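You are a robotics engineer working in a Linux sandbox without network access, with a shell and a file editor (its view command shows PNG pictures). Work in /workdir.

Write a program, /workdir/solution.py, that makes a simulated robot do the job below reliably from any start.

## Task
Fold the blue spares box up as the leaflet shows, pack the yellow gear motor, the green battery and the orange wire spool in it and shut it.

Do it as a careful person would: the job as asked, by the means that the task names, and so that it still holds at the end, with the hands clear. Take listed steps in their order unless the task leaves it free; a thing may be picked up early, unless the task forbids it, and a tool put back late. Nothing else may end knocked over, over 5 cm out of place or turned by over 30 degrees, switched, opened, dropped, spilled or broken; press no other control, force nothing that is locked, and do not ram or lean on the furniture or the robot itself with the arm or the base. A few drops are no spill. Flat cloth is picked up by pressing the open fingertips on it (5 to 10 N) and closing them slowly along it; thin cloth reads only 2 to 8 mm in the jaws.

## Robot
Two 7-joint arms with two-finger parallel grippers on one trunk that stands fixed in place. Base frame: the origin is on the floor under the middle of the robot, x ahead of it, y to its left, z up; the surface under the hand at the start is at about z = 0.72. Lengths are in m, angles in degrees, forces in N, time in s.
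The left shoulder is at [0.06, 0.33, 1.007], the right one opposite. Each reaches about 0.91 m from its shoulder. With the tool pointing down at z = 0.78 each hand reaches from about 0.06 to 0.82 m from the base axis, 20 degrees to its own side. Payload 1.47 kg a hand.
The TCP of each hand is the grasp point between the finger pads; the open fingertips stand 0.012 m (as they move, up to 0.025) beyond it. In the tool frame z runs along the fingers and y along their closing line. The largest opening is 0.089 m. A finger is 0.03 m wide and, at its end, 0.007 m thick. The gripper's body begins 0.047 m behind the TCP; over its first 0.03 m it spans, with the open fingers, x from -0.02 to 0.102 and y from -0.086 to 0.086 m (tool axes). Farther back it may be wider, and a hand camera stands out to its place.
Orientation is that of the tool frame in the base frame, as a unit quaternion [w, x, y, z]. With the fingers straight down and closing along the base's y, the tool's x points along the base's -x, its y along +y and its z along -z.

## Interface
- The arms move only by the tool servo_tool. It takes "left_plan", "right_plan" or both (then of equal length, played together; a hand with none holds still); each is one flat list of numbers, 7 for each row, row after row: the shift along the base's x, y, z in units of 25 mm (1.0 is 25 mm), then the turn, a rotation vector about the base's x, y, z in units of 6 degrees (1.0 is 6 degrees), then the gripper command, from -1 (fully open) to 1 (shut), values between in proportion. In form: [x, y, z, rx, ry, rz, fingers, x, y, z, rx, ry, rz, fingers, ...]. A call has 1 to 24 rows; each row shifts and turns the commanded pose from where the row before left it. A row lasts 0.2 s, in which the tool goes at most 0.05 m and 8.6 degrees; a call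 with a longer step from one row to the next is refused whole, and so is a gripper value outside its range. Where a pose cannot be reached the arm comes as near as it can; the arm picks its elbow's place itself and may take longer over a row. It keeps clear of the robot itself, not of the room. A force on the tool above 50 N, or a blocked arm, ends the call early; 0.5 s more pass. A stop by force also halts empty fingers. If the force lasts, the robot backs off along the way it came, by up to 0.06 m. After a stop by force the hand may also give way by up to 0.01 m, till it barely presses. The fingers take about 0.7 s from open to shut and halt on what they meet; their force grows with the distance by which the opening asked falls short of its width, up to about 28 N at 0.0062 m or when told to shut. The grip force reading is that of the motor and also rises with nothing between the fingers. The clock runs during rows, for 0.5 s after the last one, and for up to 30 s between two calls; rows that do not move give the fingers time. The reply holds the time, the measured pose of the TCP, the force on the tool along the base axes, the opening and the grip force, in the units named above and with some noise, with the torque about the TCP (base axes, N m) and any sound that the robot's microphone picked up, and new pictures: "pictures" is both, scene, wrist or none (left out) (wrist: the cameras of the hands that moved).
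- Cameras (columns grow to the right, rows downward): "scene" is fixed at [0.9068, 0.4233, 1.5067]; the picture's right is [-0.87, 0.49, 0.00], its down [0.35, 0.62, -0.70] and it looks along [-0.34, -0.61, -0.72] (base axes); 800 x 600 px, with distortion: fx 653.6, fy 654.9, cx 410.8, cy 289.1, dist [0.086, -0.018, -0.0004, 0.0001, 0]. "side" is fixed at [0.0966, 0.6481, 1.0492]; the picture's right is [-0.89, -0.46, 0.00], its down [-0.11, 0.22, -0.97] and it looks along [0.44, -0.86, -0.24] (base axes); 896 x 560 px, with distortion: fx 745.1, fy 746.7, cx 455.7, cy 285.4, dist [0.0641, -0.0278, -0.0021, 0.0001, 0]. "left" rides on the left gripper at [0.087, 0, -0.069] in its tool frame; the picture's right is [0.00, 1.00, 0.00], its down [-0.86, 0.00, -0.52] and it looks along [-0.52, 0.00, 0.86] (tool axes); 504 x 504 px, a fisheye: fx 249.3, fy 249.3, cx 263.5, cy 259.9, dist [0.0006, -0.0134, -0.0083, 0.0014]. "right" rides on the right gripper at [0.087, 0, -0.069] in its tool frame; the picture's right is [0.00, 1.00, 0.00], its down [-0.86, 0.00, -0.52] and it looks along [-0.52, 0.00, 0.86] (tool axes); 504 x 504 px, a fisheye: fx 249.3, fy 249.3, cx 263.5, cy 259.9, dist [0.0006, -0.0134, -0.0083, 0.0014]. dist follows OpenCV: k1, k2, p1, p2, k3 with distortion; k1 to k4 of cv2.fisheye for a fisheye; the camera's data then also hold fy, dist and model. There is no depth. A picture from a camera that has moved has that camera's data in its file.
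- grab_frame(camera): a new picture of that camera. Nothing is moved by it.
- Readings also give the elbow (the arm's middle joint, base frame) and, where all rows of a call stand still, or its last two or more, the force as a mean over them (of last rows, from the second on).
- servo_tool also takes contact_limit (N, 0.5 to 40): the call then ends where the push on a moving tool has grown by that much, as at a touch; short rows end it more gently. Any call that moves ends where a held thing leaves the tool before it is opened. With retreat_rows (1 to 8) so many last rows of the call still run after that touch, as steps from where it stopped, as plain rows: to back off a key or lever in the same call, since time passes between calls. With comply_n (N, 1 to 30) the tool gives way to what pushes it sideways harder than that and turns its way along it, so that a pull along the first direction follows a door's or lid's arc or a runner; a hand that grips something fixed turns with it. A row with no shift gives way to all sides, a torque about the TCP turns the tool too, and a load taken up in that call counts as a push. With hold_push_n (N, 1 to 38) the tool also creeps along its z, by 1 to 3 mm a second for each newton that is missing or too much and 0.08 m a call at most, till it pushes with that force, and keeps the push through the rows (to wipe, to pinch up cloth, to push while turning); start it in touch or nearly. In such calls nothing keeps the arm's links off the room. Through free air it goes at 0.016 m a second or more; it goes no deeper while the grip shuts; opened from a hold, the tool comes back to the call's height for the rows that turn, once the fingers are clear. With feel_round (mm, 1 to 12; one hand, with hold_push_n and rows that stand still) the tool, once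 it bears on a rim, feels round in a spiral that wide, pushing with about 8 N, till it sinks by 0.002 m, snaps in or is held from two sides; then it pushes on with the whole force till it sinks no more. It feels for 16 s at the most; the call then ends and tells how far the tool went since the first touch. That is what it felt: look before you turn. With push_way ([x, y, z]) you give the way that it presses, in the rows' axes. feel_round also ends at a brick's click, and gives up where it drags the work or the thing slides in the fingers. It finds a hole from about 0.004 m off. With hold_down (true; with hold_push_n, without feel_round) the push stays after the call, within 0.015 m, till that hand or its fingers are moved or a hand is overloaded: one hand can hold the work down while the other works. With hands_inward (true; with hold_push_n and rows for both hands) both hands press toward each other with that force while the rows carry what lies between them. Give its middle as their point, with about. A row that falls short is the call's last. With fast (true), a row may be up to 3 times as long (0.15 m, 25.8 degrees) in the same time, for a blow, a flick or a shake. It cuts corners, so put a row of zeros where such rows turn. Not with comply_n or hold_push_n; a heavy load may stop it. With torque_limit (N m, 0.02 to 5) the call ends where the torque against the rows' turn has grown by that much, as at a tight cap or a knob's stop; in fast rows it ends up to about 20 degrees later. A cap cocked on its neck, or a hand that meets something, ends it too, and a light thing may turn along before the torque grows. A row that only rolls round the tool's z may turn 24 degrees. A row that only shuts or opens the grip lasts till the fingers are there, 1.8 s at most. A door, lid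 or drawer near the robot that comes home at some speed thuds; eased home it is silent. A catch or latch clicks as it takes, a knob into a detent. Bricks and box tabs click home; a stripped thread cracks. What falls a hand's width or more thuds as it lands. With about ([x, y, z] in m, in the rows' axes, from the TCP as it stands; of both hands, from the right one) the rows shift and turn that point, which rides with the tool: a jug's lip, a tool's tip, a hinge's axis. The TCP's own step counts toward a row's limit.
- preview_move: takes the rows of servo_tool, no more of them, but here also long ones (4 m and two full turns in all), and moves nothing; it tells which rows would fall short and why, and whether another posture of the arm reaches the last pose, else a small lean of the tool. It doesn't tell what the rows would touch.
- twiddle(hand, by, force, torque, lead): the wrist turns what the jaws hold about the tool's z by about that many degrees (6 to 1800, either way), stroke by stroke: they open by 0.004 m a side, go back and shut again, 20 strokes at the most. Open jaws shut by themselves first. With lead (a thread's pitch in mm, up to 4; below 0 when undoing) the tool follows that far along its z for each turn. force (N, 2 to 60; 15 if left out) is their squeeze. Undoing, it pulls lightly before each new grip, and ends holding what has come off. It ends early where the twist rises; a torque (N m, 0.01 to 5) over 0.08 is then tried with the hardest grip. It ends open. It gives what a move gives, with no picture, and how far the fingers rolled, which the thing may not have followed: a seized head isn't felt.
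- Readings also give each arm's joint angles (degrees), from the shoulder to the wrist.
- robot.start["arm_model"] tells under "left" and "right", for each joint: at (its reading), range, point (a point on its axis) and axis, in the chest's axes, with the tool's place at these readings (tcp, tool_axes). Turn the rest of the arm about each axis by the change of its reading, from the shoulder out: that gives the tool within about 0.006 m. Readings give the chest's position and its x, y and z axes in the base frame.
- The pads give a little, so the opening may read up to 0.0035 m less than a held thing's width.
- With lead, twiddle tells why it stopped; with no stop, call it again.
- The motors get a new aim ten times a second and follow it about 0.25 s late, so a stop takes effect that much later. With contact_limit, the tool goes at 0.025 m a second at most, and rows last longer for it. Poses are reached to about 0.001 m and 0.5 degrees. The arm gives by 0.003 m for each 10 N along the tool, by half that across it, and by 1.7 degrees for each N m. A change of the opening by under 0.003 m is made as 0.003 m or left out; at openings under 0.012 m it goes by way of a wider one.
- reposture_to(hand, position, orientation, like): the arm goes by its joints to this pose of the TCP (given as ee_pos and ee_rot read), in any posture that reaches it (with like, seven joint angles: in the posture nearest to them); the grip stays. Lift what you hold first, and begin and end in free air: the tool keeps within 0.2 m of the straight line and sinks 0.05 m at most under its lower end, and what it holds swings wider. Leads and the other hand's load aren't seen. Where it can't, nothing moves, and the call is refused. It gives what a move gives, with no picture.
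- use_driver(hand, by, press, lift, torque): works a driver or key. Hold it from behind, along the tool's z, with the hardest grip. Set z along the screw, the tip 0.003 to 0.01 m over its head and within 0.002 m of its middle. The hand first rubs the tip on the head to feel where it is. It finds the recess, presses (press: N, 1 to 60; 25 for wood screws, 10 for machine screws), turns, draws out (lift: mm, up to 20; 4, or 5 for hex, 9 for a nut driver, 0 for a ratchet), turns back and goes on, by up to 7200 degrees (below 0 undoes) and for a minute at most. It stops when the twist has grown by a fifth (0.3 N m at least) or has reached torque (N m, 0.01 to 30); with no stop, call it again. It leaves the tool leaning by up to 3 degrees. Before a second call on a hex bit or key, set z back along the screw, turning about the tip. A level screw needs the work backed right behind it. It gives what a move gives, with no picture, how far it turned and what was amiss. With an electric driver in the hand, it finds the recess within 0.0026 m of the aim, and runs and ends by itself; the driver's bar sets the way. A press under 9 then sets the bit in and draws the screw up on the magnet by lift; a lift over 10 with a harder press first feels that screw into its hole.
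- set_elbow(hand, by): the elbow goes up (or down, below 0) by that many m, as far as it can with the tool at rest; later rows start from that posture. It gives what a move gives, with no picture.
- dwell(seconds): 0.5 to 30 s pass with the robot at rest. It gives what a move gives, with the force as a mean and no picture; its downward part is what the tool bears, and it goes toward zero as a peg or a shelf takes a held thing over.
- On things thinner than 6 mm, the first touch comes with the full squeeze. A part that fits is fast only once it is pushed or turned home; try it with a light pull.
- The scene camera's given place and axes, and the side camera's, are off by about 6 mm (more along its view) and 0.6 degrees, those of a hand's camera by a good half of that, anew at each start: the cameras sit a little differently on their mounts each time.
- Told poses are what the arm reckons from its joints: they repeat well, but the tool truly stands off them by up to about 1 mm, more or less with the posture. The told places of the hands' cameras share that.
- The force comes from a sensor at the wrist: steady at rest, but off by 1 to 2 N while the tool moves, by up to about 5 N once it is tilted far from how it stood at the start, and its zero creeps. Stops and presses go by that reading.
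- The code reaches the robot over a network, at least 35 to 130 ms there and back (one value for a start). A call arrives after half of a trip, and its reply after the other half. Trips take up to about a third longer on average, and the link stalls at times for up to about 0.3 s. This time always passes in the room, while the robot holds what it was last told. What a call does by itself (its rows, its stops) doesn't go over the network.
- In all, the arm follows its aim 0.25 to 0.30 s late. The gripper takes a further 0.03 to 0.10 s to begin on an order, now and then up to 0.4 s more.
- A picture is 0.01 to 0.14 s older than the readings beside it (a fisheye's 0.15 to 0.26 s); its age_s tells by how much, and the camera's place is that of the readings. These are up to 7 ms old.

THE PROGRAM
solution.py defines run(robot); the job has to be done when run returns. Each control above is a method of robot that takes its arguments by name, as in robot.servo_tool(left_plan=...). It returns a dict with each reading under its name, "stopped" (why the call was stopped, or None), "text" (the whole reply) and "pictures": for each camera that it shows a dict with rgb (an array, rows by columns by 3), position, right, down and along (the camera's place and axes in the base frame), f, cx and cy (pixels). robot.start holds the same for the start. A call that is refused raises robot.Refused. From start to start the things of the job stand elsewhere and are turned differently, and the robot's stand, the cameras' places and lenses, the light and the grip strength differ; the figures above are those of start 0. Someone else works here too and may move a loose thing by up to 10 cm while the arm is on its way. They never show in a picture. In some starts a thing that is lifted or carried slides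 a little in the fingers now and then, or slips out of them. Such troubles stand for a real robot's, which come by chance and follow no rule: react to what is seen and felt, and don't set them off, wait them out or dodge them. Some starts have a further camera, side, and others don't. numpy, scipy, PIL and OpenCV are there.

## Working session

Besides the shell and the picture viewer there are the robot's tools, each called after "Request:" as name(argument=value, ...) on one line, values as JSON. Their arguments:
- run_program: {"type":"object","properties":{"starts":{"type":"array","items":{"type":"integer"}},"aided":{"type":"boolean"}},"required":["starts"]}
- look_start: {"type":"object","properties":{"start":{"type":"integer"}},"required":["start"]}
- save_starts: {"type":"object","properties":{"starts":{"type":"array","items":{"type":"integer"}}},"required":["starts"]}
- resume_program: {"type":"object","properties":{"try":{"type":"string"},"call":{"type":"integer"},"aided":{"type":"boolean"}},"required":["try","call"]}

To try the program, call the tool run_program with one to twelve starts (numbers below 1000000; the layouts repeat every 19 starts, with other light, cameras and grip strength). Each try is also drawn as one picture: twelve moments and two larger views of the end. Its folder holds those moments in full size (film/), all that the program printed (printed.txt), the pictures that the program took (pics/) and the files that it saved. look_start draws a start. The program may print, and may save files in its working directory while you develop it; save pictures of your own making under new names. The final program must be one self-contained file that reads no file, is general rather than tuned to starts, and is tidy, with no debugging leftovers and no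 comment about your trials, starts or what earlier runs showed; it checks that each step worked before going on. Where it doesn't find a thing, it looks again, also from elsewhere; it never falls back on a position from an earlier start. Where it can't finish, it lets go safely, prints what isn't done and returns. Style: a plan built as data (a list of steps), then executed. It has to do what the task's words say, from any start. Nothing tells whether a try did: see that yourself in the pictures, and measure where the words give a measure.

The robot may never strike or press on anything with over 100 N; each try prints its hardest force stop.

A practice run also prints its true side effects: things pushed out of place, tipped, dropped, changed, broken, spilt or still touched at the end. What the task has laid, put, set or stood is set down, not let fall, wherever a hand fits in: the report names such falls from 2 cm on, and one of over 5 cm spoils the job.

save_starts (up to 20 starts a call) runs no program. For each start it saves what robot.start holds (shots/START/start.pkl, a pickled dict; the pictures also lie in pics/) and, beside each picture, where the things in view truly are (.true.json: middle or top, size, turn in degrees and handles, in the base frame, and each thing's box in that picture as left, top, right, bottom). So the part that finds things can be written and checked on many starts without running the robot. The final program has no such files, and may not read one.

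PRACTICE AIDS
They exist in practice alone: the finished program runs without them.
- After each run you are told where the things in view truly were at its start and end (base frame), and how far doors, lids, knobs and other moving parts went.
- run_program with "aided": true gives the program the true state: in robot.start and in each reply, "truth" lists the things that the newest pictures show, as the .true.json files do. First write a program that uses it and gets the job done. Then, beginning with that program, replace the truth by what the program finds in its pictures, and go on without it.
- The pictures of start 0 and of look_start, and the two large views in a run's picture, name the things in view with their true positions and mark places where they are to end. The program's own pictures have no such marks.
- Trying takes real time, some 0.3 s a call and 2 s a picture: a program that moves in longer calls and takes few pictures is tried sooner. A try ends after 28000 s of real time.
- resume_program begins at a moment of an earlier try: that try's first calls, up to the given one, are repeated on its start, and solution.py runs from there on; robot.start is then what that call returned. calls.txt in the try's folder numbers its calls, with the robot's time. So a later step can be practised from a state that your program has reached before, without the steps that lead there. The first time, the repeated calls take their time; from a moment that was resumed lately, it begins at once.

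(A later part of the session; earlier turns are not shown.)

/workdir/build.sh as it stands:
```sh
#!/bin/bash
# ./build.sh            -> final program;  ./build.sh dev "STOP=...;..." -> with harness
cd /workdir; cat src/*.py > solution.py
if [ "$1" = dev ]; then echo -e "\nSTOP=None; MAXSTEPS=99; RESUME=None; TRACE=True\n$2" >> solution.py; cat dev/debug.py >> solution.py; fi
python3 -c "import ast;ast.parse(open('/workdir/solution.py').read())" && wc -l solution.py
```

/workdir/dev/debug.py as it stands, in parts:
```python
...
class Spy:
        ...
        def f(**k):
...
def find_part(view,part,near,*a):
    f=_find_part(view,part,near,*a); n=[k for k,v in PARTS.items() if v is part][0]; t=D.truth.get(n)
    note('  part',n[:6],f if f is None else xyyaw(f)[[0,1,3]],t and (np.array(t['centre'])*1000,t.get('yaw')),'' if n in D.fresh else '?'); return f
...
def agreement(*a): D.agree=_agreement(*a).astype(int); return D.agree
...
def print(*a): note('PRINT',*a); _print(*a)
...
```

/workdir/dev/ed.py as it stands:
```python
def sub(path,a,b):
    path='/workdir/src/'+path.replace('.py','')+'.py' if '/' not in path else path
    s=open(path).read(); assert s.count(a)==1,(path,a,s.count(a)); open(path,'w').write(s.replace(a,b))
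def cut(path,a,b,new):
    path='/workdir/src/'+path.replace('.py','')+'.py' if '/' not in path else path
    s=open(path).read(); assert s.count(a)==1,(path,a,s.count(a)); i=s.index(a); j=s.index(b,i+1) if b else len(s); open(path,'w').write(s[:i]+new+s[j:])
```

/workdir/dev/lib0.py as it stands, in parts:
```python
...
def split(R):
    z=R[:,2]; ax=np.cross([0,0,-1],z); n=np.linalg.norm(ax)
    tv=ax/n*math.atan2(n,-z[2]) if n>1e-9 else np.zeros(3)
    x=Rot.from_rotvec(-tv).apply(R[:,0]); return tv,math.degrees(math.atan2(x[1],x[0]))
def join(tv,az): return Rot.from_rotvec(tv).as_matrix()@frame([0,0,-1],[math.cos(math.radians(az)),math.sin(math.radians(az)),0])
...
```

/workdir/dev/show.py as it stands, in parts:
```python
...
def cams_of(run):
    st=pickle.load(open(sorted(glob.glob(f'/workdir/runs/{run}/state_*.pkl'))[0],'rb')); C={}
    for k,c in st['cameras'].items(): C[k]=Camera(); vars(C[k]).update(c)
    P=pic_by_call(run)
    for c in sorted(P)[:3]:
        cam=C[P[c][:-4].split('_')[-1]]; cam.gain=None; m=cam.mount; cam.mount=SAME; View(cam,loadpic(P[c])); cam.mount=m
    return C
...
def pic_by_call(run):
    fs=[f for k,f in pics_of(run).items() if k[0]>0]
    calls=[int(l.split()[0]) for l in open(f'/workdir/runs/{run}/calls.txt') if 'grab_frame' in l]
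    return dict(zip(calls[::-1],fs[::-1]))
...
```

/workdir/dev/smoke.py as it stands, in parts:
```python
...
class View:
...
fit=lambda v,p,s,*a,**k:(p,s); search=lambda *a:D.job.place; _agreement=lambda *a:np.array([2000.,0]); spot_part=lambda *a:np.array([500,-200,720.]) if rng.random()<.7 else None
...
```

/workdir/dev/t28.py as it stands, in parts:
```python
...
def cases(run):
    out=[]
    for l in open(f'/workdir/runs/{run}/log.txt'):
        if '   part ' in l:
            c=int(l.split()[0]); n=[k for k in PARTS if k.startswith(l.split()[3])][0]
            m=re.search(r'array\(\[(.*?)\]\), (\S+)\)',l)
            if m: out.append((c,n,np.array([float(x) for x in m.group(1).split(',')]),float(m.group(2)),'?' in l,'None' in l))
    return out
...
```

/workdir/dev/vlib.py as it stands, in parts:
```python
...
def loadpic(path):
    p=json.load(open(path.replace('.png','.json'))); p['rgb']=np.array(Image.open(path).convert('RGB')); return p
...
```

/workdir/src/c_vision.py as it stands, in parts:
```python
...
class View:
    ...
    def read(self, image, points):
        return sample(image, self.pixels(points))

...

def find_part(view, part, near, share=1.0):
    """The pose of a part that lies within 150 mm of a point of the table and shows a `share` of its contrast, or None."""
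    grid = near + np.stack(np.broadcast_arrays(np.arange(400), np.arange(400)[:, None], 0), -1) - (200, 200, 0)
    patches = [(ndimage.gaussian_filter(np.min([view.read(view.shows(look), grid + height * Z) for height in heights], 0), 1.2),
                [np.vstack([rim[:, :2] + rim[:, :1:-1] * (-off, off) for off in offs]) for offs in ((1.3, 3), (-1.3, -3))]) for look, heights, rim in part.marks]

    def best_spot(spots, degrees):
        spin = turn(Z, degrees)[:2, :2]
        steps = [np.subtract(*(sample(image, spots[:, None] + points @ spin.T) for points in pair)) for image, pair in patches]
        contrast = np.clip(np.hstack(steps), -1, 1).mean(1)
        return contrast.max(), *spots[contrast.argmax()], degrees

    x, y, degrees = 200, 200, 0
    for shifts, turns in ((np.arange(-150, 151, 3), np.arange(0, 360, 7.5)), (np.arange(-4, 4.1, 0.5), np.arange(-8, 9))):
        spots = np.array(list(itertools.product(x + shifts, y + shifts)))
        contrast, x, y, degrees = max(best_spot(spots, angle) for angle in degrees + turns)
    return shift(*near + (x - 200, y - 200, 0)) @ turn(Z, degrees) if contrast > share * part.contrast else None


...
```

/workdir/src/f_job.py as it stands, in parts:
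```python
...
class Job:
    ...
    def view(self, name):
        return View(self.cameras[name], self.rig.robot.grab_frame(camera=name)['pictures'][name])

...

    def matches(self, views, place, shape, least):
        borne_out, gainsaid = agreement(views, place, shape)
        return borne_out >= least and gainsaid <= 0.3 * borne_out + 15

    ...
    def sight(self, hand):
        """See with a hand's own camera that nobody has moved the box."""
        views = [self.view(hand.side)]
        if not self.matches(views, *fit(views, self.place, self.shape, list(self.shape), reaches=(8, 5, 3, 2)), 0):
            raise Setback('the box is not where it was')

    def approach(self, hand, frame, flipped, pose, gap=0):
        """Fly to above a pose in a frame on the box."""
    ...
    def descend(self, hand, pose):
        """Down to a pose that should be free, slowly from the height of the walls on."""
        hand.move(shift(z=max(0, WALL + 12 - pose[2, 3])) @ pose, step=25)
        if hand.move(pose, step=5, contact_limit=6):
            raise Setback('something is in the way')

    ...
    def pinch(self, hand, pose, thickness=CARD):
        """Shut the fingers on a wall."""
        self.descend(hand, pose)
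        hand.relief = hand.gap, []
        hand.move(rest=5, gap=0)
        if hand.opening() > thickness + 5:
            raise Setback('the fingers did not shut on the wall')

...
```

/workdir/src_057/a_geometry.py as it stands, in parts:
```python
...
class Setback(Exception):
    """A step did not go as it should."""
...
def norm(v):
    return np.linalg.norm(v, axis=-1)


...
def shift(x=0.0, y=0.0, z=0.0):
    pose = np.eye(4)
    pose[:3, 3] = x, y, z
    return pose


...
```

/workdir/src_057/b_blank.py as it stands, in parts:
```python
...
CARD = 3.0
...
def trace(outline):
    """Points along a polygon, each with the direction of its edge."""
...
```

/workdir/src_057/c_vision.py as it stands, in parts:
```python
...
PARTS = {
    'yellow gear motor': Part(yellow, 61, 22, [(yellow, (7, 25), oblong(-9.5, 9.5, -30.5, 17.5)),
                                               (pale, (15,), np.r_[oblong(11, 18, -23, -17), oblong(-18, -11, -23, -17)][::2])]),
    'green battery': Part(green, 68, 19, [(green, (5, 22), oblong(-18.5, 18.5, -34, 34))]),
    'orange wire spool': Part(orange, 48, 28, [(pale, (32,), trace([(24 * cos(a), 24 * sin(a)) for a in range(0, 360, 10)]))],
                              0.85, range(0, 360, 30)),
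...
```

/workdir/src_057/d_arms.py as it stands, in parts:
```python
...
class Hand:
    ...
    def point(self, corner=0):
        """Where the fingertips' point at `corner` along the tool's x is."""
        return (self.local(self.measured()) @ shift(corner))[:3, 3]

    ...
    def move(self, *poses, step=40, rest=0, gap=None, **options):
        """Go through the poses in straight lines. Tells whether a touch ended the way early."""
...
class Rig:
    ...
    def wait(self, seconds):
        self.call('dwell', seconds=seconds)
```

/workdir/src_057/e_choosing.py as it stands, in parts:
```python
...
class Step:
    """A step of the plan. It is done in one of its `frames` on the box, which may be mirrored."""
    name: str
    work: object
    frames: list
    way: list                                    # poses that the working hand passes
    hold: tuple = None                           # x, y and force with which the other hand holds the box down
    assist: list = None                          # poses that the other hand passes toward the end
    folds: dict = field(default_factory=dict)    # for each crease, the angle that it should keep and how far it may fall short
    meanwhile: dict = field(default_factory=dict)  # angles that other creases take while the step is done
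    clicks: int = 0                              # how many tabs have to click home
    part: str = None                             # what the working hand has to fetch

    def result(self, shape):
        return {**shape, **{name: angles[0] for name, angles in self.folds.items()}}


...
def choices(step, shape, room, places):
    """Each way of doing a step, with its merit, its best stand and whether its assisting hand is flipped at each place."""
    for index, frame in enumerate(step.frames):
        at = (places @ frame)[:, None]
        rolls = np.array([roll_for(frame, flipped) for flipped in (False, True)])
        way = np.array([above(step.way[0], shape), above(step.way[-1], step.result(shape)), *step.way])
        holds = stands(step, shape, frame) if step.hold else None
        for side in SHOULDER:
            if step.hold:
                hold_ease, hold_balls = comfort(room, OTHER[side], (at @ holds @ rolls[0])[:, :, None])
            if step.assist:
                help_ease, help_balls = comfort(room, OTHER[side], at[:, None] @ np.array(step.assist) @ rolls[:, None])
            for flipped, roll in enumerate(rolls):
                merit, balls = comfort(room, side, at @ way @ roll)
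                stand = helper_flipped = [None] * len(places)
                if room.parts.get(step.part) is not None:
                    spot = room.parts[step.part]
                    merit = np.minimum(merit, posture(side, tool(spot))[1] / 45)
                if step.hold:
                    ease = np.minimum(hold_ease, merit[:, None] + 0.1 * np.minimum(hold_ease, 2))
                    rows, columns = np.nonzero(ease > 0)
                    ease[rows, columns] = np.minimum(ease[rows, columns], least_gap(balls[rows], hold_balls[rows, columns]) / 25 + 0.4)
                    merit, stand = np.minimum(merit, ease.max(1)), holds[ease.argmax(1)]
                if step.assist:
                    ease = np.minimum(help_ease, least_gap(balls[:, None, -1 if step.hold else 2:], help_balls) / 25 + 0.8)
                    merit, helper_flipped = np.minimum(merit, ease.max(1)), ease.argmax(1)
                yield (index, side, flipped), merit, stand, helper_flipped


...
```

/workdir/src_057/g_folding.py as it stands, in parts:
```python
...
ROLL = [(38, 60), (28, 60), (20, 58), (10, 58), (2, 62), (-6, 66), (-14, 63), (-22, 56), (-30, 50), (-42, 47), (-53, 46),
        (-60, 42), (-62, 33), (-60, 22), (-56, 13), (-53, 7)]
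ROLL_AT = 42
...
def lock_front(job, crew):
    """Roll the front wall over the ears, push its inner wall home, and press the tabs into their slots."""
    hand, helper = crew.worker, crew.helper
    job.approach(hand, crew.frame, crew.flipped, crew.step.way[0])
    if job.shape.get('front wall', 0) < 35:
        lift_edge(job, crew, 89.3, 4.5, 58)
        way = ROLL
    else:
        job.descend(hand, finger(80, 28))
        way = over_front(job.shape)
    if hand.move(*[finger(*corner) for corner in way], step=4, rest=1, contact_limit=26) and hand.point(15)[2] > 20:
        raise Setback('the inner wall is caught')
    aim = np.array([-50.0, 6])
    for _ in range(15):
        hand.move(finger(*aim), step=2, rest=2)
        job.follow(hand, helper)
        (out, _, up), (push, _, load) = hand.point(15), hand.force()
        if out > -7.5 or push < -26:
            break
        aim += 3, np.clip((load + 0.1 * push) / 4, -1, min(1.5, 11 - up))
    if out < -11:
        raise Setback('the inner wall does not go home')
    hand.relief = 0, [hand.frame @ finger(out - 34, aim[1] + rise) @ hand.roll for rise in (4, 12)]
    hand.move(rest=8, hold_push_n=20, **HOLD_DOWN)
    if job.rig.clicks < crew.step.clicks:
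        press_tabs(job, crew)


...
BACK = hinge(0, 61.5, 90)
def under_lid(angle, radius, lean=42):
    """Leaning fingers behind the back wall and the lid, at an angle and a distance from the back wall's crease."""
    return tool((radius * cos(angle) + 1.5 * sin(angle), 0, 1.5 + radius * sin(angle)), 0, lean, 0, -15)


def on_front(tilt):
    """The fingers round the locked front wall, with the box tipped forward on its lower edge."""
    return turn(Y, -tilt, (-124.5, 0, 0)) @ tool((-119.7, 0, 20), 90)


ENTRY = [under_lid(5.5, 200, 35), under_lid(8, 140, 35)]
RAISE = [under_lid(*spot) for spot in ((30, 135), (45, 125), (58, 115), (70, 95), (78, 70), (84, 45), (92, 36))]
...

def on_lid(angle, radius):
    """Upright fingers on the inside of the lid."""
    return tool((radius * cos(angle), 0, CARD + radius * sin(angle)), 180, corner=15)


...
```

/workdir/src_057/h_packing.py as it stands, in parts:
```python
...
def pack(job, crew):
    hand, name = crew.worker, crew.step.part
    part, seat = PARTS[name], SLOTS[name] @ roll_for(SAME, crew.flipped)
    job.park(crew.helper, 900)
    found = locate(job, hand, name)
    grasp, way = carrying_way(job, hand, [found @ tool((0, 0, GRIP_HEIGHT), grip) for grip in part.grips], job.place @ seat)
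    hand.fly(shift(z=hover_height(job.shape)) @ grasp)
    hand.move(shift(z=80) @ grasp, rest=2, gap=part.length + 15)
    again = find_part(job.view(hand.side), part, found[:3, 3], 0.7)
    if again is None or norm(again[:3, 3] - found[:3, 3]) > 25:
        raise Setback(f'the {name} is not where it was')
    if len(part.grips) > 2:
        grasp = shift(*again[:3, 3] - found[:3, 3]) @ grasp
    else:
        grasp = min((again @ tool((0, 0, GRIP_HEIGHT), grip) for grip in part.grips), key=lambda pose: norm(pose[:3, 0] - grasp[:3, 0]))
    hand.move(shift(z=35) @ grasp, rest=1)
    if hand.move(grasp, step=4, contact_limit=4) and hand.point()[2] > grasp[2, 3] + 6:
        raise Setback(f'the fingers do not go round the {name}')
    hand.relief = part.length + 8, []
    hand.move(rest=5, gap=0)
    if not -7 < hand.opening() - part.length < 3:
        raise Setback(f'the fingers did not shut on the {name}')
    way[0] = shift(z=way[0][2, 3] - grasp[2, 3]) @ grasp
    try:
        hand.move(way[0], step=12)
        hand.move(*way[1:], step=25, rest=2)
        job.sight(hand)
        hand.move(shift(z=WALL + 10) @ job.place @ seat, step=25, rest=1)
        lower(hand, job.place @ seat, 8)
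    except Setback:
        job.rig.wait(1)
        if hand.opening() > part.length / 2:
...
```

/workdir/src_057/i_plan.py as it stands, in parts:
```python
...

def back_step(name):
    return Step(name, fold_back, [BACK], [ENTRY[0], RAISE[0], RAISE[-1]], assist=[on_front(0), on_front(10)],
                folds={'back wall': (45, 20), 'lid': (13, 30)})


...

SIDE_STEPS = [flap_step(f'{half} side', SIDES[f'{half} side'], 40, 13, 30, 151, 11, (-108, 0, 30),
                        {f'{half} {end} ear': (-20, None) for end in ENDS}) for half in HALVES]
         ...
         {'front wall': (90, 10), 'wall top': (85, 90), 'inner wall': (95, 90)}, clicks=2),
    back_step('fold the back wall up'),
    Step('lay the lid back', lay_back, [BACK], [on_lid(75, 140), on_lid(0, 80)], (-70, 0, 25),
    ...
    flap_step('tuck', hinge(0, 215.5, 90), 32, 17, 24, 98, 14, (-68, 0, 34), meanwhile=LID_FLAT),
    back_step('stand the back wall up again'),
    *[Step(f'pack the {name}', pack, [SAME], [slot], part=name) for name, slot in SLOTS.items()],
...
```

```bash
cd /workdir && cat > dev/t34.py <<'E'
import sys,re
b=sys.argv[1]
for s in sys.argv[2:]:
    L=open(f'runs/{b}_start{s}/log.txt').read().split('\n'); T=[l for l in open(f'runs/{b}_start{s}/trace.txt')]
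    crews=[];step=''
    for l in L:
        if ' STEP ' in l: step=l.split('STEP ')[1]
        if ' crew ' in l: crews.append((int(l.split()[0]),step,' '.join(l.split()[3:6])))
    for (c,st,w),n in zip(crews,crews[1:]+[(9999,)]):
        if 'roll' in st:
            t=[l for l in T if c<int(l.split()[0])<=n[0] and l.split()[2]==w[0]]
            v=[(int(l.split()[0]),int(l.split()[3]),[float(x) for x in re.findall(r'-?[\d.]+',l.split('c-')[1].replace('c+',' '))],'STOP' in l) for l in t]
            k=max(i for i,x in enumerate(v) if x[1]>=20 and abs(x[2][0])<150)
            pre=[re.findall(r'(?:RS|LS|RFE|LFE) \S+',l) for l in L if ' look ' in l and int(l.split()[0])<=c][-1]
            post=[re.findall(r'(?:FW|WT|IW) \S+',l) for l in L if ' look ' in l and c<int(l.split()[0])<=n[0]][:1]
            print(s,c,w,pre,post,[l.split()[0] for l in L if 'click' in l and c<int(l.split()[0])<=n[0]])
            print('    ',' '.join('%d:(%.0f,%.0f|%.0f,%.0f)%s'%(x[0]%100,x[2][3],x[2][5],x[2][6],x[2][8],'S'*x[3]) for x in v[k:] if abs(x[2][0])<150)[:420])
E
python3 dev/t34.py 057 $(seq 19 30)
```

```text
19 332 right merit [0.8] ['RS 90/90?', 'RFE 90/89', 'LS 90/90', 'LFE 89/90'] [['FW 89/89', 'WT 85/83', 'IW 95/96']] ['383']
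     68:(-26,11|-3,4) 69:(-26,10|-2,3) 70:(-24,9|-4,3) 71:(-23,9|-6,2) 72:(-22,9|-9,1) 73:(-21,10|-12,-0) 74:(-21,10|-14,0) 75:(-19,10|-16,0) 76:(-19,10|-19,0) 77:(-15,12|-18,3) 78:(-15,12|-21,5) 79:(-14,12|-22,6) 80:(-12,12|-23,7) 81:(-10,12|-24,8) 82:(-6,11|-24,9) 83:(-7,3|-22,15)
20 336 right merit [0.8] ['LS 91/90', 'LFE 90/88', 'RS 90/90?', 'RFE 92/87'] [['FW 90/89', 'WT 86/80', 'IW 95/99']] []
     71:(-26,11|-2,4) 72:(-26,11|-2,4) 73:(-24,10|-4,3) 74:(-22,10|-6,2) 75:(-21,11|-10,-0) 76:(-20,11|-13,0) 77:(-20,11|-15,-1) 78:(-18,12|-18,0) 79:(-18,12|-20,1) 80:(-17,12|-23,2) 81:(-15,13|-22,5) 82:(-14,13|-24,7) 83:(-13,13|-25,9) 84:(-12,13|-26,12)
20 404 right mirror merit ['LS 91/90', 'LFE 90/90', 'RS 90/90?', 'RFE 92/90'] [['FW 90/89', 'WT 86/83', 'IW 95/96']] ['405']
     10:(-31,29|0,-0) 11:(-22,7|0,-0) 12:(-19,7|-0,-0) 13:(-16,6|-0,-0) 14:(-13,7|-0,0) 15:(-11,7|-0,0) 16:(-8,7|-1,1) 17:(-7,7|-5,0) 18:(-7,2|2,16)
21 325 right merit [0.8] ['RS 88/90?', 'RFE 90/90?', 'LS 89/90', 'LFE 90/88'] [['FW 90/89', 'WT 85/81', 'IW 95/98']] ['376']
     62:(-27,9|-2,3) 63:(-27,9|-2,3) 64:(-25,8|-3,2) 65:(-24,8|-5,2) 66:(-22,8|-6,2) 67:(-22,8|-9,2) 68:(-22,8|-11,2) 69:(-21,8|-14,1) 70:(-21,8|-16,1) 71:(-20,8|-18,1) 72:(-17,10|-17,3) 73:(-15,10|-18,2) 74:(-12,10|-19,2) 75:(-7,10|-18,2) 76:(-7,3|-16,15)
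22 318 right merit [0.5] ['LS 89/90', 'LFE 89/87', 'RS 89/90?', 'RFE 89/90?'] [['FW 90/89', 'WT 84/81', 'IW 95/98']] ['368']
     54:(-26,9|-2,4) 55:(-26,9|-2,3) 56:(-25,8|-3,3) 57:(-24,8|-6,4) 58:(-22,8|-7,2) 59:(-22,8|-10,2) 60:(-22,8|-13,2) 61:(-21,9|-15,1) 62:(-21,9|-17,2) 63:(-20,8|-19,1) 64:(-16,10|-18,3) 65:(-14,10|-19,3) 66:(-11,10|-19,3) 67:(-6,10|-18,3) 68:(-7,2|-18,15)
23 308 right merit [0.7] ['RS 90/90?', 'RFE 87/88', 'LS 90/90', 'LFE 88/91'] [['FW 89/89', 'WT 84/81', 'IW 95/98']] ['358']
     44:(-26,11|-2,4) 45:(-26,11|-2,3) 46:(-24,9|-3,3) 47:(-23,9|-6,1) 48:(-22,9|-8,1) 49:(-21,9|-10,0) 50:(-21,10|-14,0) 51:(-20,10|-16,-0) 52:(-20,10|-18,0) 53:(-16,11|-19,1) 54:(-15,11|-19,3) 55:(-12,11|-20,3) 56:(-8,11|-18,4) 57:(-7,11|-21,3) 58:(-7,2|-18,15)
24 303 right merit [0.4] ['LS 89/90?', 'LFE 87/87', 'RS 88/90', 'RFE 93/91'] [['FW 94/89', 'WT 30/80', 'IW 59/99']] ['371']
     38:(-27,10|-2,3) 39:(-27,10|-2,3) 40:(-25,8|-3,2) 41:(-22,10|-5,1) 42:(-22,10|-10,-0) 43:(-21,10|-12,-1) 44:(-20,11|-16,-0) 45:(-19,11|-18,-1) 46:(-18,13|-20,1) 47:(-17,13|-23,2) 48:(-15,14|-21,6) 49:(-14,13|-24,8) 50:(-13,13|-25,11) 51:(-12,13|-28,12)
24 371 right merit [0.6] ['LS 89/91', 'LFE 87/90', 'RS 88/91', 'RFE 93/90'] [['FW 90/89', 'WT 85/83', 'IW 95/96']] []
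     77:(-32,34|-0,0) 78:(-24,8|-0,-0) 79:(-20,7|-0,-0) 80:(-18,7|-0,-0) 81:(-14,7|-0,-0) 82:(-11,8|-0,-0) 83:(-10,7|-3,-0) 84:(-9,7|-7,-0) 85:(-9,7|-12,-0) 86:(-8,7|-16,-0) 87:(-7,8|-18,-1) 88:(-6,7|-22,-2) 89:(-5,8|-27,-2) 90:(-9,3|-13,15)
25 320 right merit [0.7] ['RS 90/90?', 'RFE 90/89', 'LS 90/90', 'LFE 92/89'] [['FW 90/89', 'WT 85/81', 'IW 95/98']] ['369']
     56:(-26,10|-3,2) 57:(-24,9|-4,3) 58:(-23,9|-6,2) 59:(-22,9|-9,0) 60:(-21,10|-11,0) 61:(-20,10|-15,-0) 62:(-19,10|-18,-0) 63:(-18,10|-19,1) 64:(-16,12|-19,3) 65:(-14,12|-21,5) 66:(-12,12|-22,6) 67:(-8,12|-21,6) 68:(-6,11|-23,7) 69:(-7,2|-20,15)
26 320 right merit [0.5] ['RS 89/90?', 'RFE 86/87', 'LS 90/90', 'LFE 91/88'] [['FW 90/89', 'WT 86/82', 'IW 95/97']] ['371']
     56:(-26,10|-2,4) 57:(-26,10|-2,4) 58:(-24,9|-4,3) 59:(-23,9|-6,2) 60:(-22,10|-8,2) 61:(-22,10|-10,1) 62:(-21,10|-14,0) 63:(-20,10|-16,0) 64:(-19,10|-19,1) 65:(-15,12|-18,4) 66:(-15,12|-21,6) 67:(-14,12|-22,8) 68:(-12,12|-23,9) 69:(-10,12|-26,11) 70:(-6,11|-24,9) 71:(-6,3|-22,16)
27 336 right merit [0.8] ['LS 90/90', 'LFE 90/90', 'RS 89/90?', 'RFE 86/89'] [['FW 90/90', 'WT 55/70', 'IW 29/107']] []
     71:(-26,11|-2,4) 72:(-26,11|-2,3) 73:(-24,10|-3,3) 74:(-22,10|-6,2) 75:(-22,10|-9,-0) 76:(-21,11|-12,-1) 77:(-20,11|-16,-1) 78:(-19,12|-18,-1) 79:(-18,12|-21,-1) 80:(-16,13|-20,2) 81:(-15,13|-23,5) 82:(-15,13|-24,7) 83:(-14,13|-25,12) 84:(-13,13|-27,14)
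27 404 right merit [0.8] ['LS 90/91', 'LFE 90/90', 'RS 89/91?', 'RFE 86/90'] [['FW 87/89', 'WT 86/82', 'IW 95/97']] ['419']
     10:(-31,33|-0,0) 11:(-22,8|-0,0) 12:(-19,7|-0,0) 13:(-16,7|-0,-0) 14:(-13,7|0,-0) 15:(-10,7|-1,0) 16:(-10,7|-6,0) 17:(-9,7|-9,0) 18:(-7,7|-11,-0) 19:(-7,2|-2,16)
28 338 right merit [0.8] ['LS 89/90', 'LFE 90/90', 'RS 94/90?', 'RFE 91/87'] [['FW 89/89', 'WT 85/82', 'IW 95/97']] ['389']
     74:(-26,11|-3,4) 75:(-26,11|-3,4) 76:(-24,10|-5,3) 77:(-22,10|-6,2) 78:(-22,10|-8,1) 79:(-21,11|-12,-1) 80:(-20,11|-15,-0) 81:(-20,11|-17,0) 82:(-18,11|-19,-1) 83:(-16,12|-22,0) 84:(-14,12|-20,2) 85:(-12,12|-22,4) 86:(-10,12|-23,6) 87:(-7,11|-22,7) 88:(-8,11|-27,5) 89:(-8,2|-23,15)
29 321 right merit [0.8] ['RS 95/90?', 'RFE 91/87', 'LS 88/90', 'LFE 90/90'] [['FW 90/89', 'WT 85/81', 'IW 95/98']] ['380']
     67:(-28,14|-2,4) 68:(-26,10|-3,4) 69:(-24,9|-5,3) 70:(-22,9|-6,2) 71:(-21,10|-10,0) 72:(-21,10|-13,-1) 73:(-20,10|-16,-1) 74:(-19,11|-18,-0) 75:(-18,11|-21,0) 76:(-15,12|-20,2) 77:(-12,12|-20,2) 78:(-8,12|-18,4) 79:(-7,11|-20,4) 80:(-8,2|-17,15)
30 302 right merit [0.8] ['RS 88/90?', 'RFE 89/88', 'LS 92/90', 'LFE 91/91'] [['FW 90/89', 'WT 84/82', 'IW 95/97']] ['351']
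     37:(-27,9|-2,3) 38:(-27,9|-2,3) 39:(-25,8|-3,3) 40:(-24,8|-6,1) 41:(-22,8|-8,1) 42:(-22,8|-11,2) 43:(-22,8|-14,0) 44:(-20,8|-17,-0) 45:(-17,9|-17,0) 46:(-16,9|-18,3) 47:(-13,9|-19,2) 48:(-8,9|-17,1) 49:(-7,9|-19,2) 50:(-7,9|-22,-0) 51:(-7,3|-20,16)
```

```bash
cd /workdir && grep -h -A1 "STEP shut" runs/05[57]_*/log.txt | grep crew | cut -c1-80; python3 - <<'E'
exec(open('/workdir/dev/ed.py').read())
sub('g_folding',"(-60, 22), (-56, 13), (-53, 7)]","(-60, 22), (-57, 12), (-54, 5)]")
sub('g_folding',"aim = np.array([-50.0, 6])","aim = np.array([-51.0, 4.5])")
sub('g_folding',"-1, min(1.5, 11 - up))","-1, 1.5 * (up < 13))")
cut('g_folding',"ENTRY = [under_lid","def on_lid",'''def raising(length):
    """The way of the fingers that raise a lid of this length. They keep near its end while its edge rides on them."""
    return [under_lid(*spot) for spot in ((5.5, 200, 35), (8, length - 14, 35), (30, length - 19), (45, length - 29),
                                          (58, length - 39), (70, 95), (78, 70), (85, 52), (96, 47))]


def fold_back(job, crew):
    """Tip the box till the fingers get under the lid, set it down again, and push the back wall upright."""
    hand, helper, way = crew.worker, crew.helper, crew.step.way
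    job.approach(helper, crew.frame, crew.helper_flipped, on_front(0), 34)
    job.pinch(helper, on_front(0), 3 * CARD)
    job.approach(hand, crew.frame, crew.flipped, way[0])
    job.descend(hand, way[0])
    helper.move(on_front(5), on_front(10), step=2, rest=1)
    hand.relief = 0, [hand.frame @ pose @ hand.roll for pose in (way[4], under_lid(25, 200))]
    blocked = hand.move(way[1], step=5, contact_limit=10)
    helper.move(on_front(5), on_front(0), step=2)
    if blocked or hand.move(*way[2:], step=5, contact_limit=12) and hand.point(-15)[0] > 6:
        raise Setback('the back wall is stuck')
    job.rig.wait(4)
    hand.move(*way[-2:4:-1], step=10)


''')
sub('i_plan','''def back_step(name):
    return Step(name, fold_back, [BACK], [ENTRY[0], RAISE[0], RAISE[-1]], assist=[on_front(0), on_front(10)],
                folds={'back wall': (45, 20), 'lid': (13, 30)})''','''def back_step(name, length, may_flip):
    return Step(name, fold_back, [BACK], raising(length), assist=[on_front(0), on_front(10)],
                folds={'back wall': (45, 20), 'lid': (1, 20)}, may_flip=may_flip)''')
sub('i_plan',"back_step('fold the back wall up')","back_step('fold the back wall up', 186, False)")
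sub('i_plan',"back_step('stand the back wall up again')","back_step('stand the back wall up again', 154, True)")
sub('e_choosing',"    part: str = None ","    may_flip: bool = True                        # whether the working hand may have its camera on the other side\n    part: str = None ")
sub('e_choosing',"for flipped, roll in enumerate(rolls):","for flipped, roll in enumerate(rolls[:1 + step.may_flip]):")
sub('f_job','''    def matches(self, views, place, shape, least):
        borne_out, gainsaid = agreement(views, place, shape)''','''    def matches(self, views, place, shape, least, reach=2):
        borne_out, gainsaid = agreement(views, place, shape, reach)''')
sub('f_job','''        if not self.matches(views, *fit(views, self.place, self.shape, list(self.shape), reaches=(8, 5, 3, 2)), 0):
''','''        place, shape = fit(views, self.place, self.shape, list(self.shape), reaches=(8, 5, 3, 2))
        if norm(place[:3, 3] - self.place[:3, 3]) > 13 or not self.matches(views, place, shape, 0, 8):
''')
sub('c_vision','''def find_part(view, part, near, share=1.0):
    """The pose of a part that lies within 150 mm of a point of the table and shows a `share` of its contrast, or None."""''','''def find_part(view, part, near, reach=150, share=1.0):
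    """The pose of a part that lies within `reach` of a point of the table and shows a `share` of its contrast, or None."""''')
sub('c_vision',"np.arange(-150, 151, 3)","np.arange(-reach, reach + 1, 3)")
sub('c_vision',"        return contrast.max(), *spots[contrast.argmax()], degrees\n","""        best = (contrast > contrast.max() - 0.01) & (norm(spots - spots[contrast.argmax()]) < 8)
        return contrast.max(), *spots[best].mean(0), degrees
""")
cut('h_packing',"    again = find_part","    hand.move(shift(z=35)","""    again = find_part(job.view(hand.side), part, found[:3, 3], 45, 0.7)
    if again is None or norm(again[:3, 3] - found[:3, 3]) > 9:
        raise Setback(f'the {name} is not where it was')
""")
sub('h_packing',"    way[0] = shift(z=way[0][2, 3] - grasp[2, 3]) @ grasp\n","")
E
grep -n "ENTRY\|RAISE" src/*.py dev/smoke.py; sed -n 1,60p dev/smoke.py | cut -c1-200
```

```text
 855  1503   crew right  mirror merit [0.8] None  hold F 
 741  1326   crew right   merit [0.6] None  hold F 
 817  1358   crew left   merit [0.5] None  hold F 
 746  1305   crew left   merit [0.7] None  hold F 
 734  1317   crew left  mirror merit [1.] None  hold F 
 721  1245   crew left  mirror merit [0.8] None  hold F 
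 806  1380   crew left   merit [0.7] None  hold F 
"""Run the built dev solution.py against a fake robot with random readings, to catch Python errors."""
import os,sys,random,pickle,zlib,collections,traceback,glob
os.makedirs('/tmp/smoke',exist_ok=True); os.chdir('/tmp/smoke'); [os.remove(f) for f in glob.glob('*')]
exec(compile(open('/workdir/solution.py').read(),'solution.py','exec'))
rng=np.random.default_rng(int(sys.argv[1]) if len(sys.argv)>1 else 0)
class Fake:
    class Refused(Exception): pass
    def __init__(s):
        s.p={k:tool((400,y,950))@shift(z=-TIP) for k,y in (('left',300),('right',-300))}; s.g={'left':0,'right':0}; s.t=0; s.start=s.reply()
    def reply(s,stopped=None):
        o={'stopped':stopped,'text':'heard: click' if rng.random()<.03 else '','time_s':s.t}
        for k,p in s.p.items():
            o[k+'_ee_pos']=p[:3,3]/1000; o[k+'_ee_rot']=np.roll(Rotation.from_matrix(p[:3,:3]).as_quat(),1); o[k+'_ft_force']=rng.normal(0,8,3)
            o[k+'_finger_gap']=(max(s.g[k],getattr(s,'w',0) if rng.random()<.9 else 0))/1000; o[k+'_joint angles']=np.zeros(7)
        return o
    def servo_tool(s,**k):
        stop='contact_limit' in k and rng.random()<(.9 if k['contact_limit']<=4 else .1)
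        for side in s.p:
            if side+'_plan' in k:
                R=np.reshape(k[side+'_plan'],(-1,7)); assert 1<=len(R)<=24 and np.isfinite(R).all() and abs(R[:,6]).max()<=1,R
                assert norm(R[:,:3]).max()<=2 and norm(R[:,3:6]).max()*6<=8.6,R
                for r in R: s.p[side]=shift(*r[:3]*25)@turn(r[3:6]*6,1,s.p[side][:3,3])@s.p[side]; s.g[side]=(1-r[6])/2*WIDE
        return s.reply('as much as was asked' if stop else 'blocked' if rng.random()<.004 else None)
    def reposture_to(s,hand,position,orientation,like):
        if rng.random()<.03: raise s.Refused('no way')
        p=shift(*np.array(position)*1000); p[:3,:3]=Rotation.from_quat(np.roll(orientation,-1)).as_matrix(); s.p[hand]=p; return s.reply()
    def dwell(s,seconds): assert .5<=seconds<=30; return s.reply()
    def grab_frame(s,camera): return {'pictures':{camera:None},'text':''}
class View:
    def __init__(s,*a): pass
    def overlap(s,*a): return rng.random()*100
fit=lambda v,p,s,*a,**k:(p,s); search=lambda *a:D.job.place; _agreement=lambda *a:np.array([2000.,0]); spot_part=lambda *a:np.array([500,-200,720.]) if rng.random()<.7 else None
_find_part=lambda v,part,near,*a:shift(*near) if rng.random()<.85 else None
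_ps=_plan_slide; _plan_slide=lambda *a:_ps(*a) if rng.random()<.05 else None
d='/workdir/runs/055_start14'; room=Room.__new__(Room); vars(room).update(pickle.loads(zlib.decompress(open(d+'/room.pkl','rb').read()))); room.to_tall=np.float32(room.to_tall)
Room=lambda *a:room; _print=lambda *a:C.update([' '.join(map(str,a))[:70]]); C=collections.Counter()
fake=Fake(); D.count=0; job=Job(Spy(fake)); job.place=shift(450,100,720)
try: find_blank(job)
except Setback: job.room=room
plan=SIDE_STEPS+LATER_STEPS; STOP=None; MAXSTEPS=999; shape={}
for i,step in enumerate(plan):
    for rep in range(2):
        job.shape=dict(shape); job.place=shift(450,100,720); fake.w=PARTS[step.part].length if step.part else 0
        try: perform(job,step,plan[i+1:])
        except Setback as e: pass
    shape=step.result(shape)
sys.stdout.write('ok %d calls, %d kinds of trouble\n'%(D.calls,len(C)))
```

```bash
cd /workdir && sed -i "s/40, 13, 30, 151, 11/40, 13, 30, 149, 10/" src/i_plan.py && ./build.sh dev "" && time python3 dev/smoke.py 0 && cat > dev/t35.py <<'E'
exec(open('/workdir/dev/t28.py').read().split("exec(sys.argv")[0])
E_={}
for run in ('057_start21','057_start26','057_start19'):
    C=cams_of(run); P=pic_by_call(run)
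    for c,n,t,yaw,stale,none in cases(run):
        k=max(x for x in P if x<=c); v=View(C[P[k][:-4].split('_')[-1]],loadpic(P[k])); near=np.r_[t[:2],720.]
        if stale or norm(v.told[:2,3]-near[:2])>130: continue
        low=v.told[2,3]<950; f=find_part(v,PARTS[n],near,*((45,.7) if low else ()))
        E_.setdefault((n[:5],low),[]).append(None if f is None else round(float(norm(f[:2,3]-t[:2])),1))
print(E_)
E
python3 dev/t35.py
```

```text
1584 solution.py
ok 2054 calls, 29 kinds of trouble
{('yello', np.False_): [1.5, 2.9, 1.3, 0.2, 0.8, 1.6, 1.5, 1.8, 1.6], ('yello', np.True_): [0.8, 2.2, 0.4, 1.5, 1.2, 1.0, 1.1], ('green', np.False_): [1.6, 1.6, 1.6, 1.3], ('green', np.True_): [4.0, 1.9], ('orang', np.False_): [0.7, 1.1, 1.6, 0.8, 0.8, 0.7, 1.0], ('orang', np.True_): [0.7, 1.2, 0.1, 1.6, 0.4, 3.3]}
real	0m6.571s
user	0m6.529s
sys	0m0.236s
```

Request:
run_program(starts=[31,32,33,34,35,36,37,38,39,40,41,42], aided=true)

```text
start 31: the program ran to its end; ended at 1412 s after 825 calls; force stops 0; side effects: none; picture: runs/058_start31/film.png
truly, at the start (base frame, m): blue spares box middle [0.339, 0.117, 0.721], turned -24.0 degrees; yellow gear motor middle [0.431, -0.141, 0.735], turned -179.0 degrees; blue spares box inside top [0.339, 0.119, 0.723], turned -24.0 degrees; green battery middle [0.345, -0.142, 0.733], turned 91.0 degrees; orange wire spool middle [0.258, -0.144, 0.738], turned 91.0 degrees; picking tray middle [0.343, -0.142, 0.724], turned 91.0 degrees; blue spares box right back ear middle [0.465, 0.15, 0.721], turned to 0.0 degrees (shut 90.0, open 0.0); blue spares box back wall middle [0.373, 0.192, 0.721], turned to -0.0 degrees (shut 90.0, open 0.0); blue spares box right lid wing middle [0.489, 0.227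, 0.721], turned to 0.0 degrees (shut 90.0, open 0.0); blue spares box lid middle [0.405, 0.262, 0.721], turned to -0.0 degrees (shut 90.0, open 0.0); blue spares box right side middle [0.432, 0.075, 0.721], turned to 0.0 degrees (shut 90.0, open 0.0); blue spares box right front ear middle [0.397, -0.001, 0.721], turned to -0.0 degrees (shut 90.0, open 0.0); blue spares box lid flap middle [0.435, 0.328, 0.721], turned to 0.0 degrees (shut 90.0, open 0.0); blue spares box left back ear middle [0.28, 0.234, 0.721], turned to 0.0 degrees (shut 90.0, open 0.0); box leaflet middle [0.735, 0.043, 0.853], turned -110.0 degrees; blue spares box left lid wing middle [0.322, 0.303, 0.721], turned to 0.0 degrees (shut 90.0, open 0.0)
truly, at the end (base frame, m): blue spares box middle [0.42, 0.287, 0.721], turned -159.0 degrees; yellow gear motor middle [0.468, 0.303, 0.734], turned -159.0 degrees; blue spares box inside top [0.42, 0.285, 0.723], turned -159.0 degrees; green battery middle [0.377, 0.269, 0.732], turned 111.0 degrees; orange wire spool middle [0.421, 0.284, 0.737], turned 79.0 degrees; picking tray middle [0.343, -0.142, 0.724], turned 91.0 degrees; blue spares box wall top middle [0.399, 0.341, 0.763], turned to 82.2 degrees (shut 90.0, open 0.0); blue spares box left front ear middle [0.451, 0.361, 0.742], turned to 89.5 degrees (shut 90.0, open 0.0); blue spares box front wall middle [0.398, 0.344, 0.742], turned to 89.3 degrees (shut 90.0, open 0.0); blue spares box inner wall middle [0.4, 0.338, 0.743], turned to 96.9 degrees (shut 90.0, open 0.0); blue spares box lid flap middle [0.402, 0.334, 0.741], turned to 83.9 degrees (shut 90.0, open 0.0); blue spares box right front ear middle [0.347, 0.321, 0.742], turned to 89.5 degrees (shut 90.0, open 0.0);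 blue spares box left side middle [0.496, 0.316, 0.742], turned to 90.3 degrees (shut 90.0, open 0.0); blue spares box left lid wing middle [0.492, 0.309, 0.745], turned to 94.3 degrees (shut 90.0, open 0.0); blue spares box lid middle [0.422, 0.28, 0.76], turned to 95.4 degrees (shut 90.0, open 0.0); box leaflet middle [0.735, 0.043, 0.853], turned -110.0 degrees
truly, parts that move: blue spares box right back ear turns from 90 (shut) to 0 (open) degrees: 0 at the start, -68.1 to 163.6 on the way, 90.6 at the end; blue spares box back wall turns from 90 (shut) to 0 (open) degrees: -0 at the start, -0.3 to 90.9 on the way, 87.2 at the end; blue spares box right lid wing turns from 90 (shut) to 0 (open) degrees: 0 at the start, 0 to 155.2 on the way, 91.8 at the end; blue spares box lid turns from 90 (shut) to 0 (open) degrees: -0 at the start, -2 to 95.4 on the way, 95.4 at the end; blue spares box right side turns from 90 (shut) to 0 (open) degrees: 0 at the start, 0 to 157.5 on the way, 90.3 at the end; blue spares box right front ear turns from 90 (shut) to 0 (open) degrees: -0 at the start, -68.1 to 151.6 on the way, 89.5 at the end; blue spares box lid flap turns from 90 (shut) to 0 (open) degrees: 0 at the start, 0 to 103.7 on the way, 83.9 at the end; blue spares box left back ear turns from 90 (shut) to 0 (open) degrees: 0 at the start, -68.2 to 164.3 on the way, 90.7 at the end
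find the blank: the pictures do not agree on where the blank lies

start 32: the program ran to its end; ended at 1391 s after 840 calls; force stops 0; side effects: none; picture: runs/058_start32/film.png
truly, at the start (base frame, m): blue spares box middle [0.499, 0.235, 0.721], turned -60.0 degrees; yellow gear motor middle [0.489, -0.038, 0.735], turned -111.0 degrees; blue spares box inside top [0.501, 0.236, 0.723], turned -60.0 degrees; green battery middle [0.457, -0.118, 0.733], turned 159.0 degrees; orange wire spool middle [0.426, -0.199, 0.738], turned 159.0 degrees; picking tray middle [0.456, -0.12, 0.724], turned 159.0 degrees; blue spares box front wall middle [0.428, 0.194, 0.721], turned to -0.0 degrees (shut 90.0, open 0.0); blue spares box wall top middle [0.408, 0.182, 0.721], turned to -0.0 degrees (shut 90.0, open 0.0); blue spares box inner wall middle [0.387, 0.17, 0.721], turned to 0.0 degrees (shut 90.0, open 0.0); blue spares box left front ear middle [0.375, 0.281, 0.721], turned to -0.0 degrees (shut 90.0, open 0.0); blue spares box left side middle [0.448, 0.324, 0.721], turned to 0.0 degrees (shut 90.0, open 0.0); blue spares box right front ear middle [0.478, 0.105, 0.721], turned to -0.0 degrees (shut 90.0, open 0.0); blue spares box right side middle [0.551, 0.147, 0.721], turned to 0.0 degrees (shut 90.0, open 0.0); blue spares box back wall middle [0.57, 0.277, 0.721], turned to -0.0 degrees (shut 90.0, open 0.0); blue spares box left back ear middle [0.518, 0.365, 0.721], turned to 0.0 degrees (shut 90.0, open 0.0); blue spares box right back ear middle [0.621, 0.189, 0.721], turned to 0.0 degrees (shut 90.0, open 0.0)
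truly, at the end (base frame, m): blue spares box middle [0.578, 0.116, 0.721], turned 4.0 degrees; yellow gear motor middle [0.531, 0.114, 0.734], turned -176.0 degrees; blue spares box inside top [0.578, 0.118, 0.723], turned 4.0 degrees; green battery middle [0.626, 0.12, 0.732], turned 94.0 degrees; orange wire spool middle [0.58, 0.118, 0.737], turned 162.0 degrees; picking tray middle [0.456, -0.12, 0.724], turned 159.0 degrees; blue spares box left front ear middle [0.526, 0.054, 0.742], turned to 89.5 degrees (shut 90.0, open 0.0); blue spares box wall top middle [0.582, 0.057, 0.763], turned to 81.7 degrees (shut 90.0, open 0.0); blue spares box front wall middle [0.582, 0.054, 0.742], turned to 89.3 degrees (shut 90.0, open 0.0); blue spares box inner wall middle [0.582, 0.061, 0.743], turned to 97.2 degrees (shut 90.0, open 0.0); blue spares box lid flap middle [0.582, 0.066, 0.74], turned to 83.4 degrees (shut 90.0, open 0.0); blue spares box left side middle [0.497, 0.111, 0.742], turned to 90.0 degrees (shut 90.0, open 0.0); blue spares box left lid wing middle [0.502, 0.116, 0.744], turned to 93.1 degrees (shut 90.0, open 0.0); blue spares box right front ear middle [0.638, 0.061, 0.742], turned to 89.5 degrees (shut 90.0, open 0.0); blue spares box lid middle [0.578, 0.123, 0.759], turned to 96.1 degrees (shut 90.0, open 0.0); blue spares box left back ear middle [0.517, 0.17, 0.742], turned to 90.6 degrees (shut 90.0, open 0.0)
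truly, parts that move: blue spares box front wall turns from 90 (shut) to 0 (open) degrees: -0 at the start, -0 to 91.2 on the way, 89.3 at the end; blue spares box wall top turns from 90 (shut) to 0 (open) degrees: -0 at the start, -0.7 to 98.2 on the way, 81.7 at the end; blue spares box inner wall turns from 90 (shut) to 0 (open) degrees: 0 at the start, -0.5 to 108 on the way, 97.2 at the end; blue spares box left front ear turns from 90 (shut) to 0 (open) degrees: -0 at the start, -58.6 to 152.9 on the way, 89.5 at the end; blue spares box left side turns from 90 (shut) to 0 (open) degrees: 0 at the start, 0 to 154.4 on the way, 90 at the end; blue spares box right front ear turns from 90 (shut) to 0 (open) degrees: -0 at the start, -45.6 to 149.4 on the way, 89.5 at the end; blue spares box right side turns from 90 (shut) to 0 (open) degrees: 0 at the start, 0 to 150.9 on the way, 89.8 at the end; blue spares box back wall turns from 90 (shut) to 0 (open) degrees: -0 at the start, -0.3 to 90.8 on the way, 87.3 at the end
pack the orange wire spool: reposture_to was refused: it found no way there; nothing moved
pack the orange wire spool: reposture_to was refused: it found no way there; nothing moved
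pack the orange wire spool: reposture_to was refused: it found no way there; nothing moved

start 33: the program ran to its end; ended at 1349 s after 781 calls; force stops 0; side effects: none; picture: runs/058_start33/film.png
truly, at the start (base frame, m): blue spares box middle [0.511, 0.142, 0.721], turned -44.0 degrees; yellow gear motor middle [0.545, -0.076, 0.735], turned -58.0 degrees; blue spares box inside top [0.512, 0.143, 0.723], turned -44.0 degrees; green battery middle [0.589, -0.15, 0.733], turned -148.0 degrees; orange wire spool middle [0.634, -0.224, 0.738], turned -148.0 degrees; blue spares box back wall middle [0.568, 0.201, 0.721], turned to -0.0 degrees (shut 90.0, open 0.0); blue spares box lid middle [0.622, 0.256, 0.721], turned to -0.0 degrees (shut 90.0, open 0.0); blue spares box left back ear middle [0.495, 0.271, 0.721], turned to 0.0 degrees (shut 90.0, open 0.0); blue spares box left lid wing middle [0.558, 0.322, 0.721], turned to 0.0 degrees (shut 90.0, open 0.0); blue spares box right back ear middle [0.641, 0.129, 0.721], turned to 0.0 degrees (shut 90.0, open 0.0); blue spares box right lid wing middle [0.69, 0.194, 0.721], turned to 0.0 degrees (shut 90.0, open 0.0); blue spares box left side middle [0.438, 0.213, 0.721], turned to 0.0 degrees (shut 90.0, open 0.0); picking tray middle [0.59, -0.152, 0.724], turned -148.0 degrees; blue spares box lid flap middle [0.672, 0.308, 0.721], turned to 0.0 degrees (shut 90.0, open 0.0); blue spares box right side middle [0.584, 0.071, 0.721], turned to 0.0 degrees (shut 90.0, open 0.0); blue spares box front wall middle [0.454, 0.083, 0.721], turned to -0.0 degrees (shut 90.0, open 0.0)
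truly, at the end (base frame, m): blue spares box middle [0.524, 0.108, 0.721], turned 4.0 degrees; yellow gear motor middle [0.474, 0.109, 0.734], turned 4.0 degrees; blue spares box inside top [0.523, 0.11, 0.723], turned 4.0 degrees; green battery middle [0.572, 0.115, 0.732], turned -86.0 degrees; orange wire spool middle [0.523, 0.112, 0.737], turned -140.0 degrees; picking tray middle [0.59, -0.152, 0.724], turned -148.0 degrees; blue spares box left front ear middle [0.472, 0.046, 0.742], turned to 89.5 degrees (shut 90.0, open 0.0); blue spares box wall top middle [0.527, 0.05, 0.763], turned to 84.3 degrees (shut 90.0, open 0.0); blue spares box front wall middle [0.528, 0.046, 0.742], turned to 89.3 degrees (shut 90.0, open 0.0); blue spares box inner wall middle [0.527, 0.053, 0.743], turned to 94.7 degrees (shut 90.0, open 0.0); blue spares box lid flap middle [0.527, 0.058, 0.74], turned to 83.6 degrees (shut 90.0, open 0.0); blue spares box left side middle [0.442, 0.103, 0.742], turned to 90.3 degrees (shut 90.0, open 0.0); blue spares box right front ear middle [0.583, 0.053, 0.742], turned to 89.5 degrees (shut 90.0, open 0.0); blue spares box left lid wing middle [0.447, 0.108, 0.744], turned to 91.3 degrees (shut 90.0, open 0.0); blue spares box lid middle [0.523, 0.115, 0.759], turned to 95.9 degrees (shut 90.0, open 0.0); blue spares box left back ear middle [0.462, 0.162, 0.742], turned to 91.0 degrees (shut 90.0, open 0.0)
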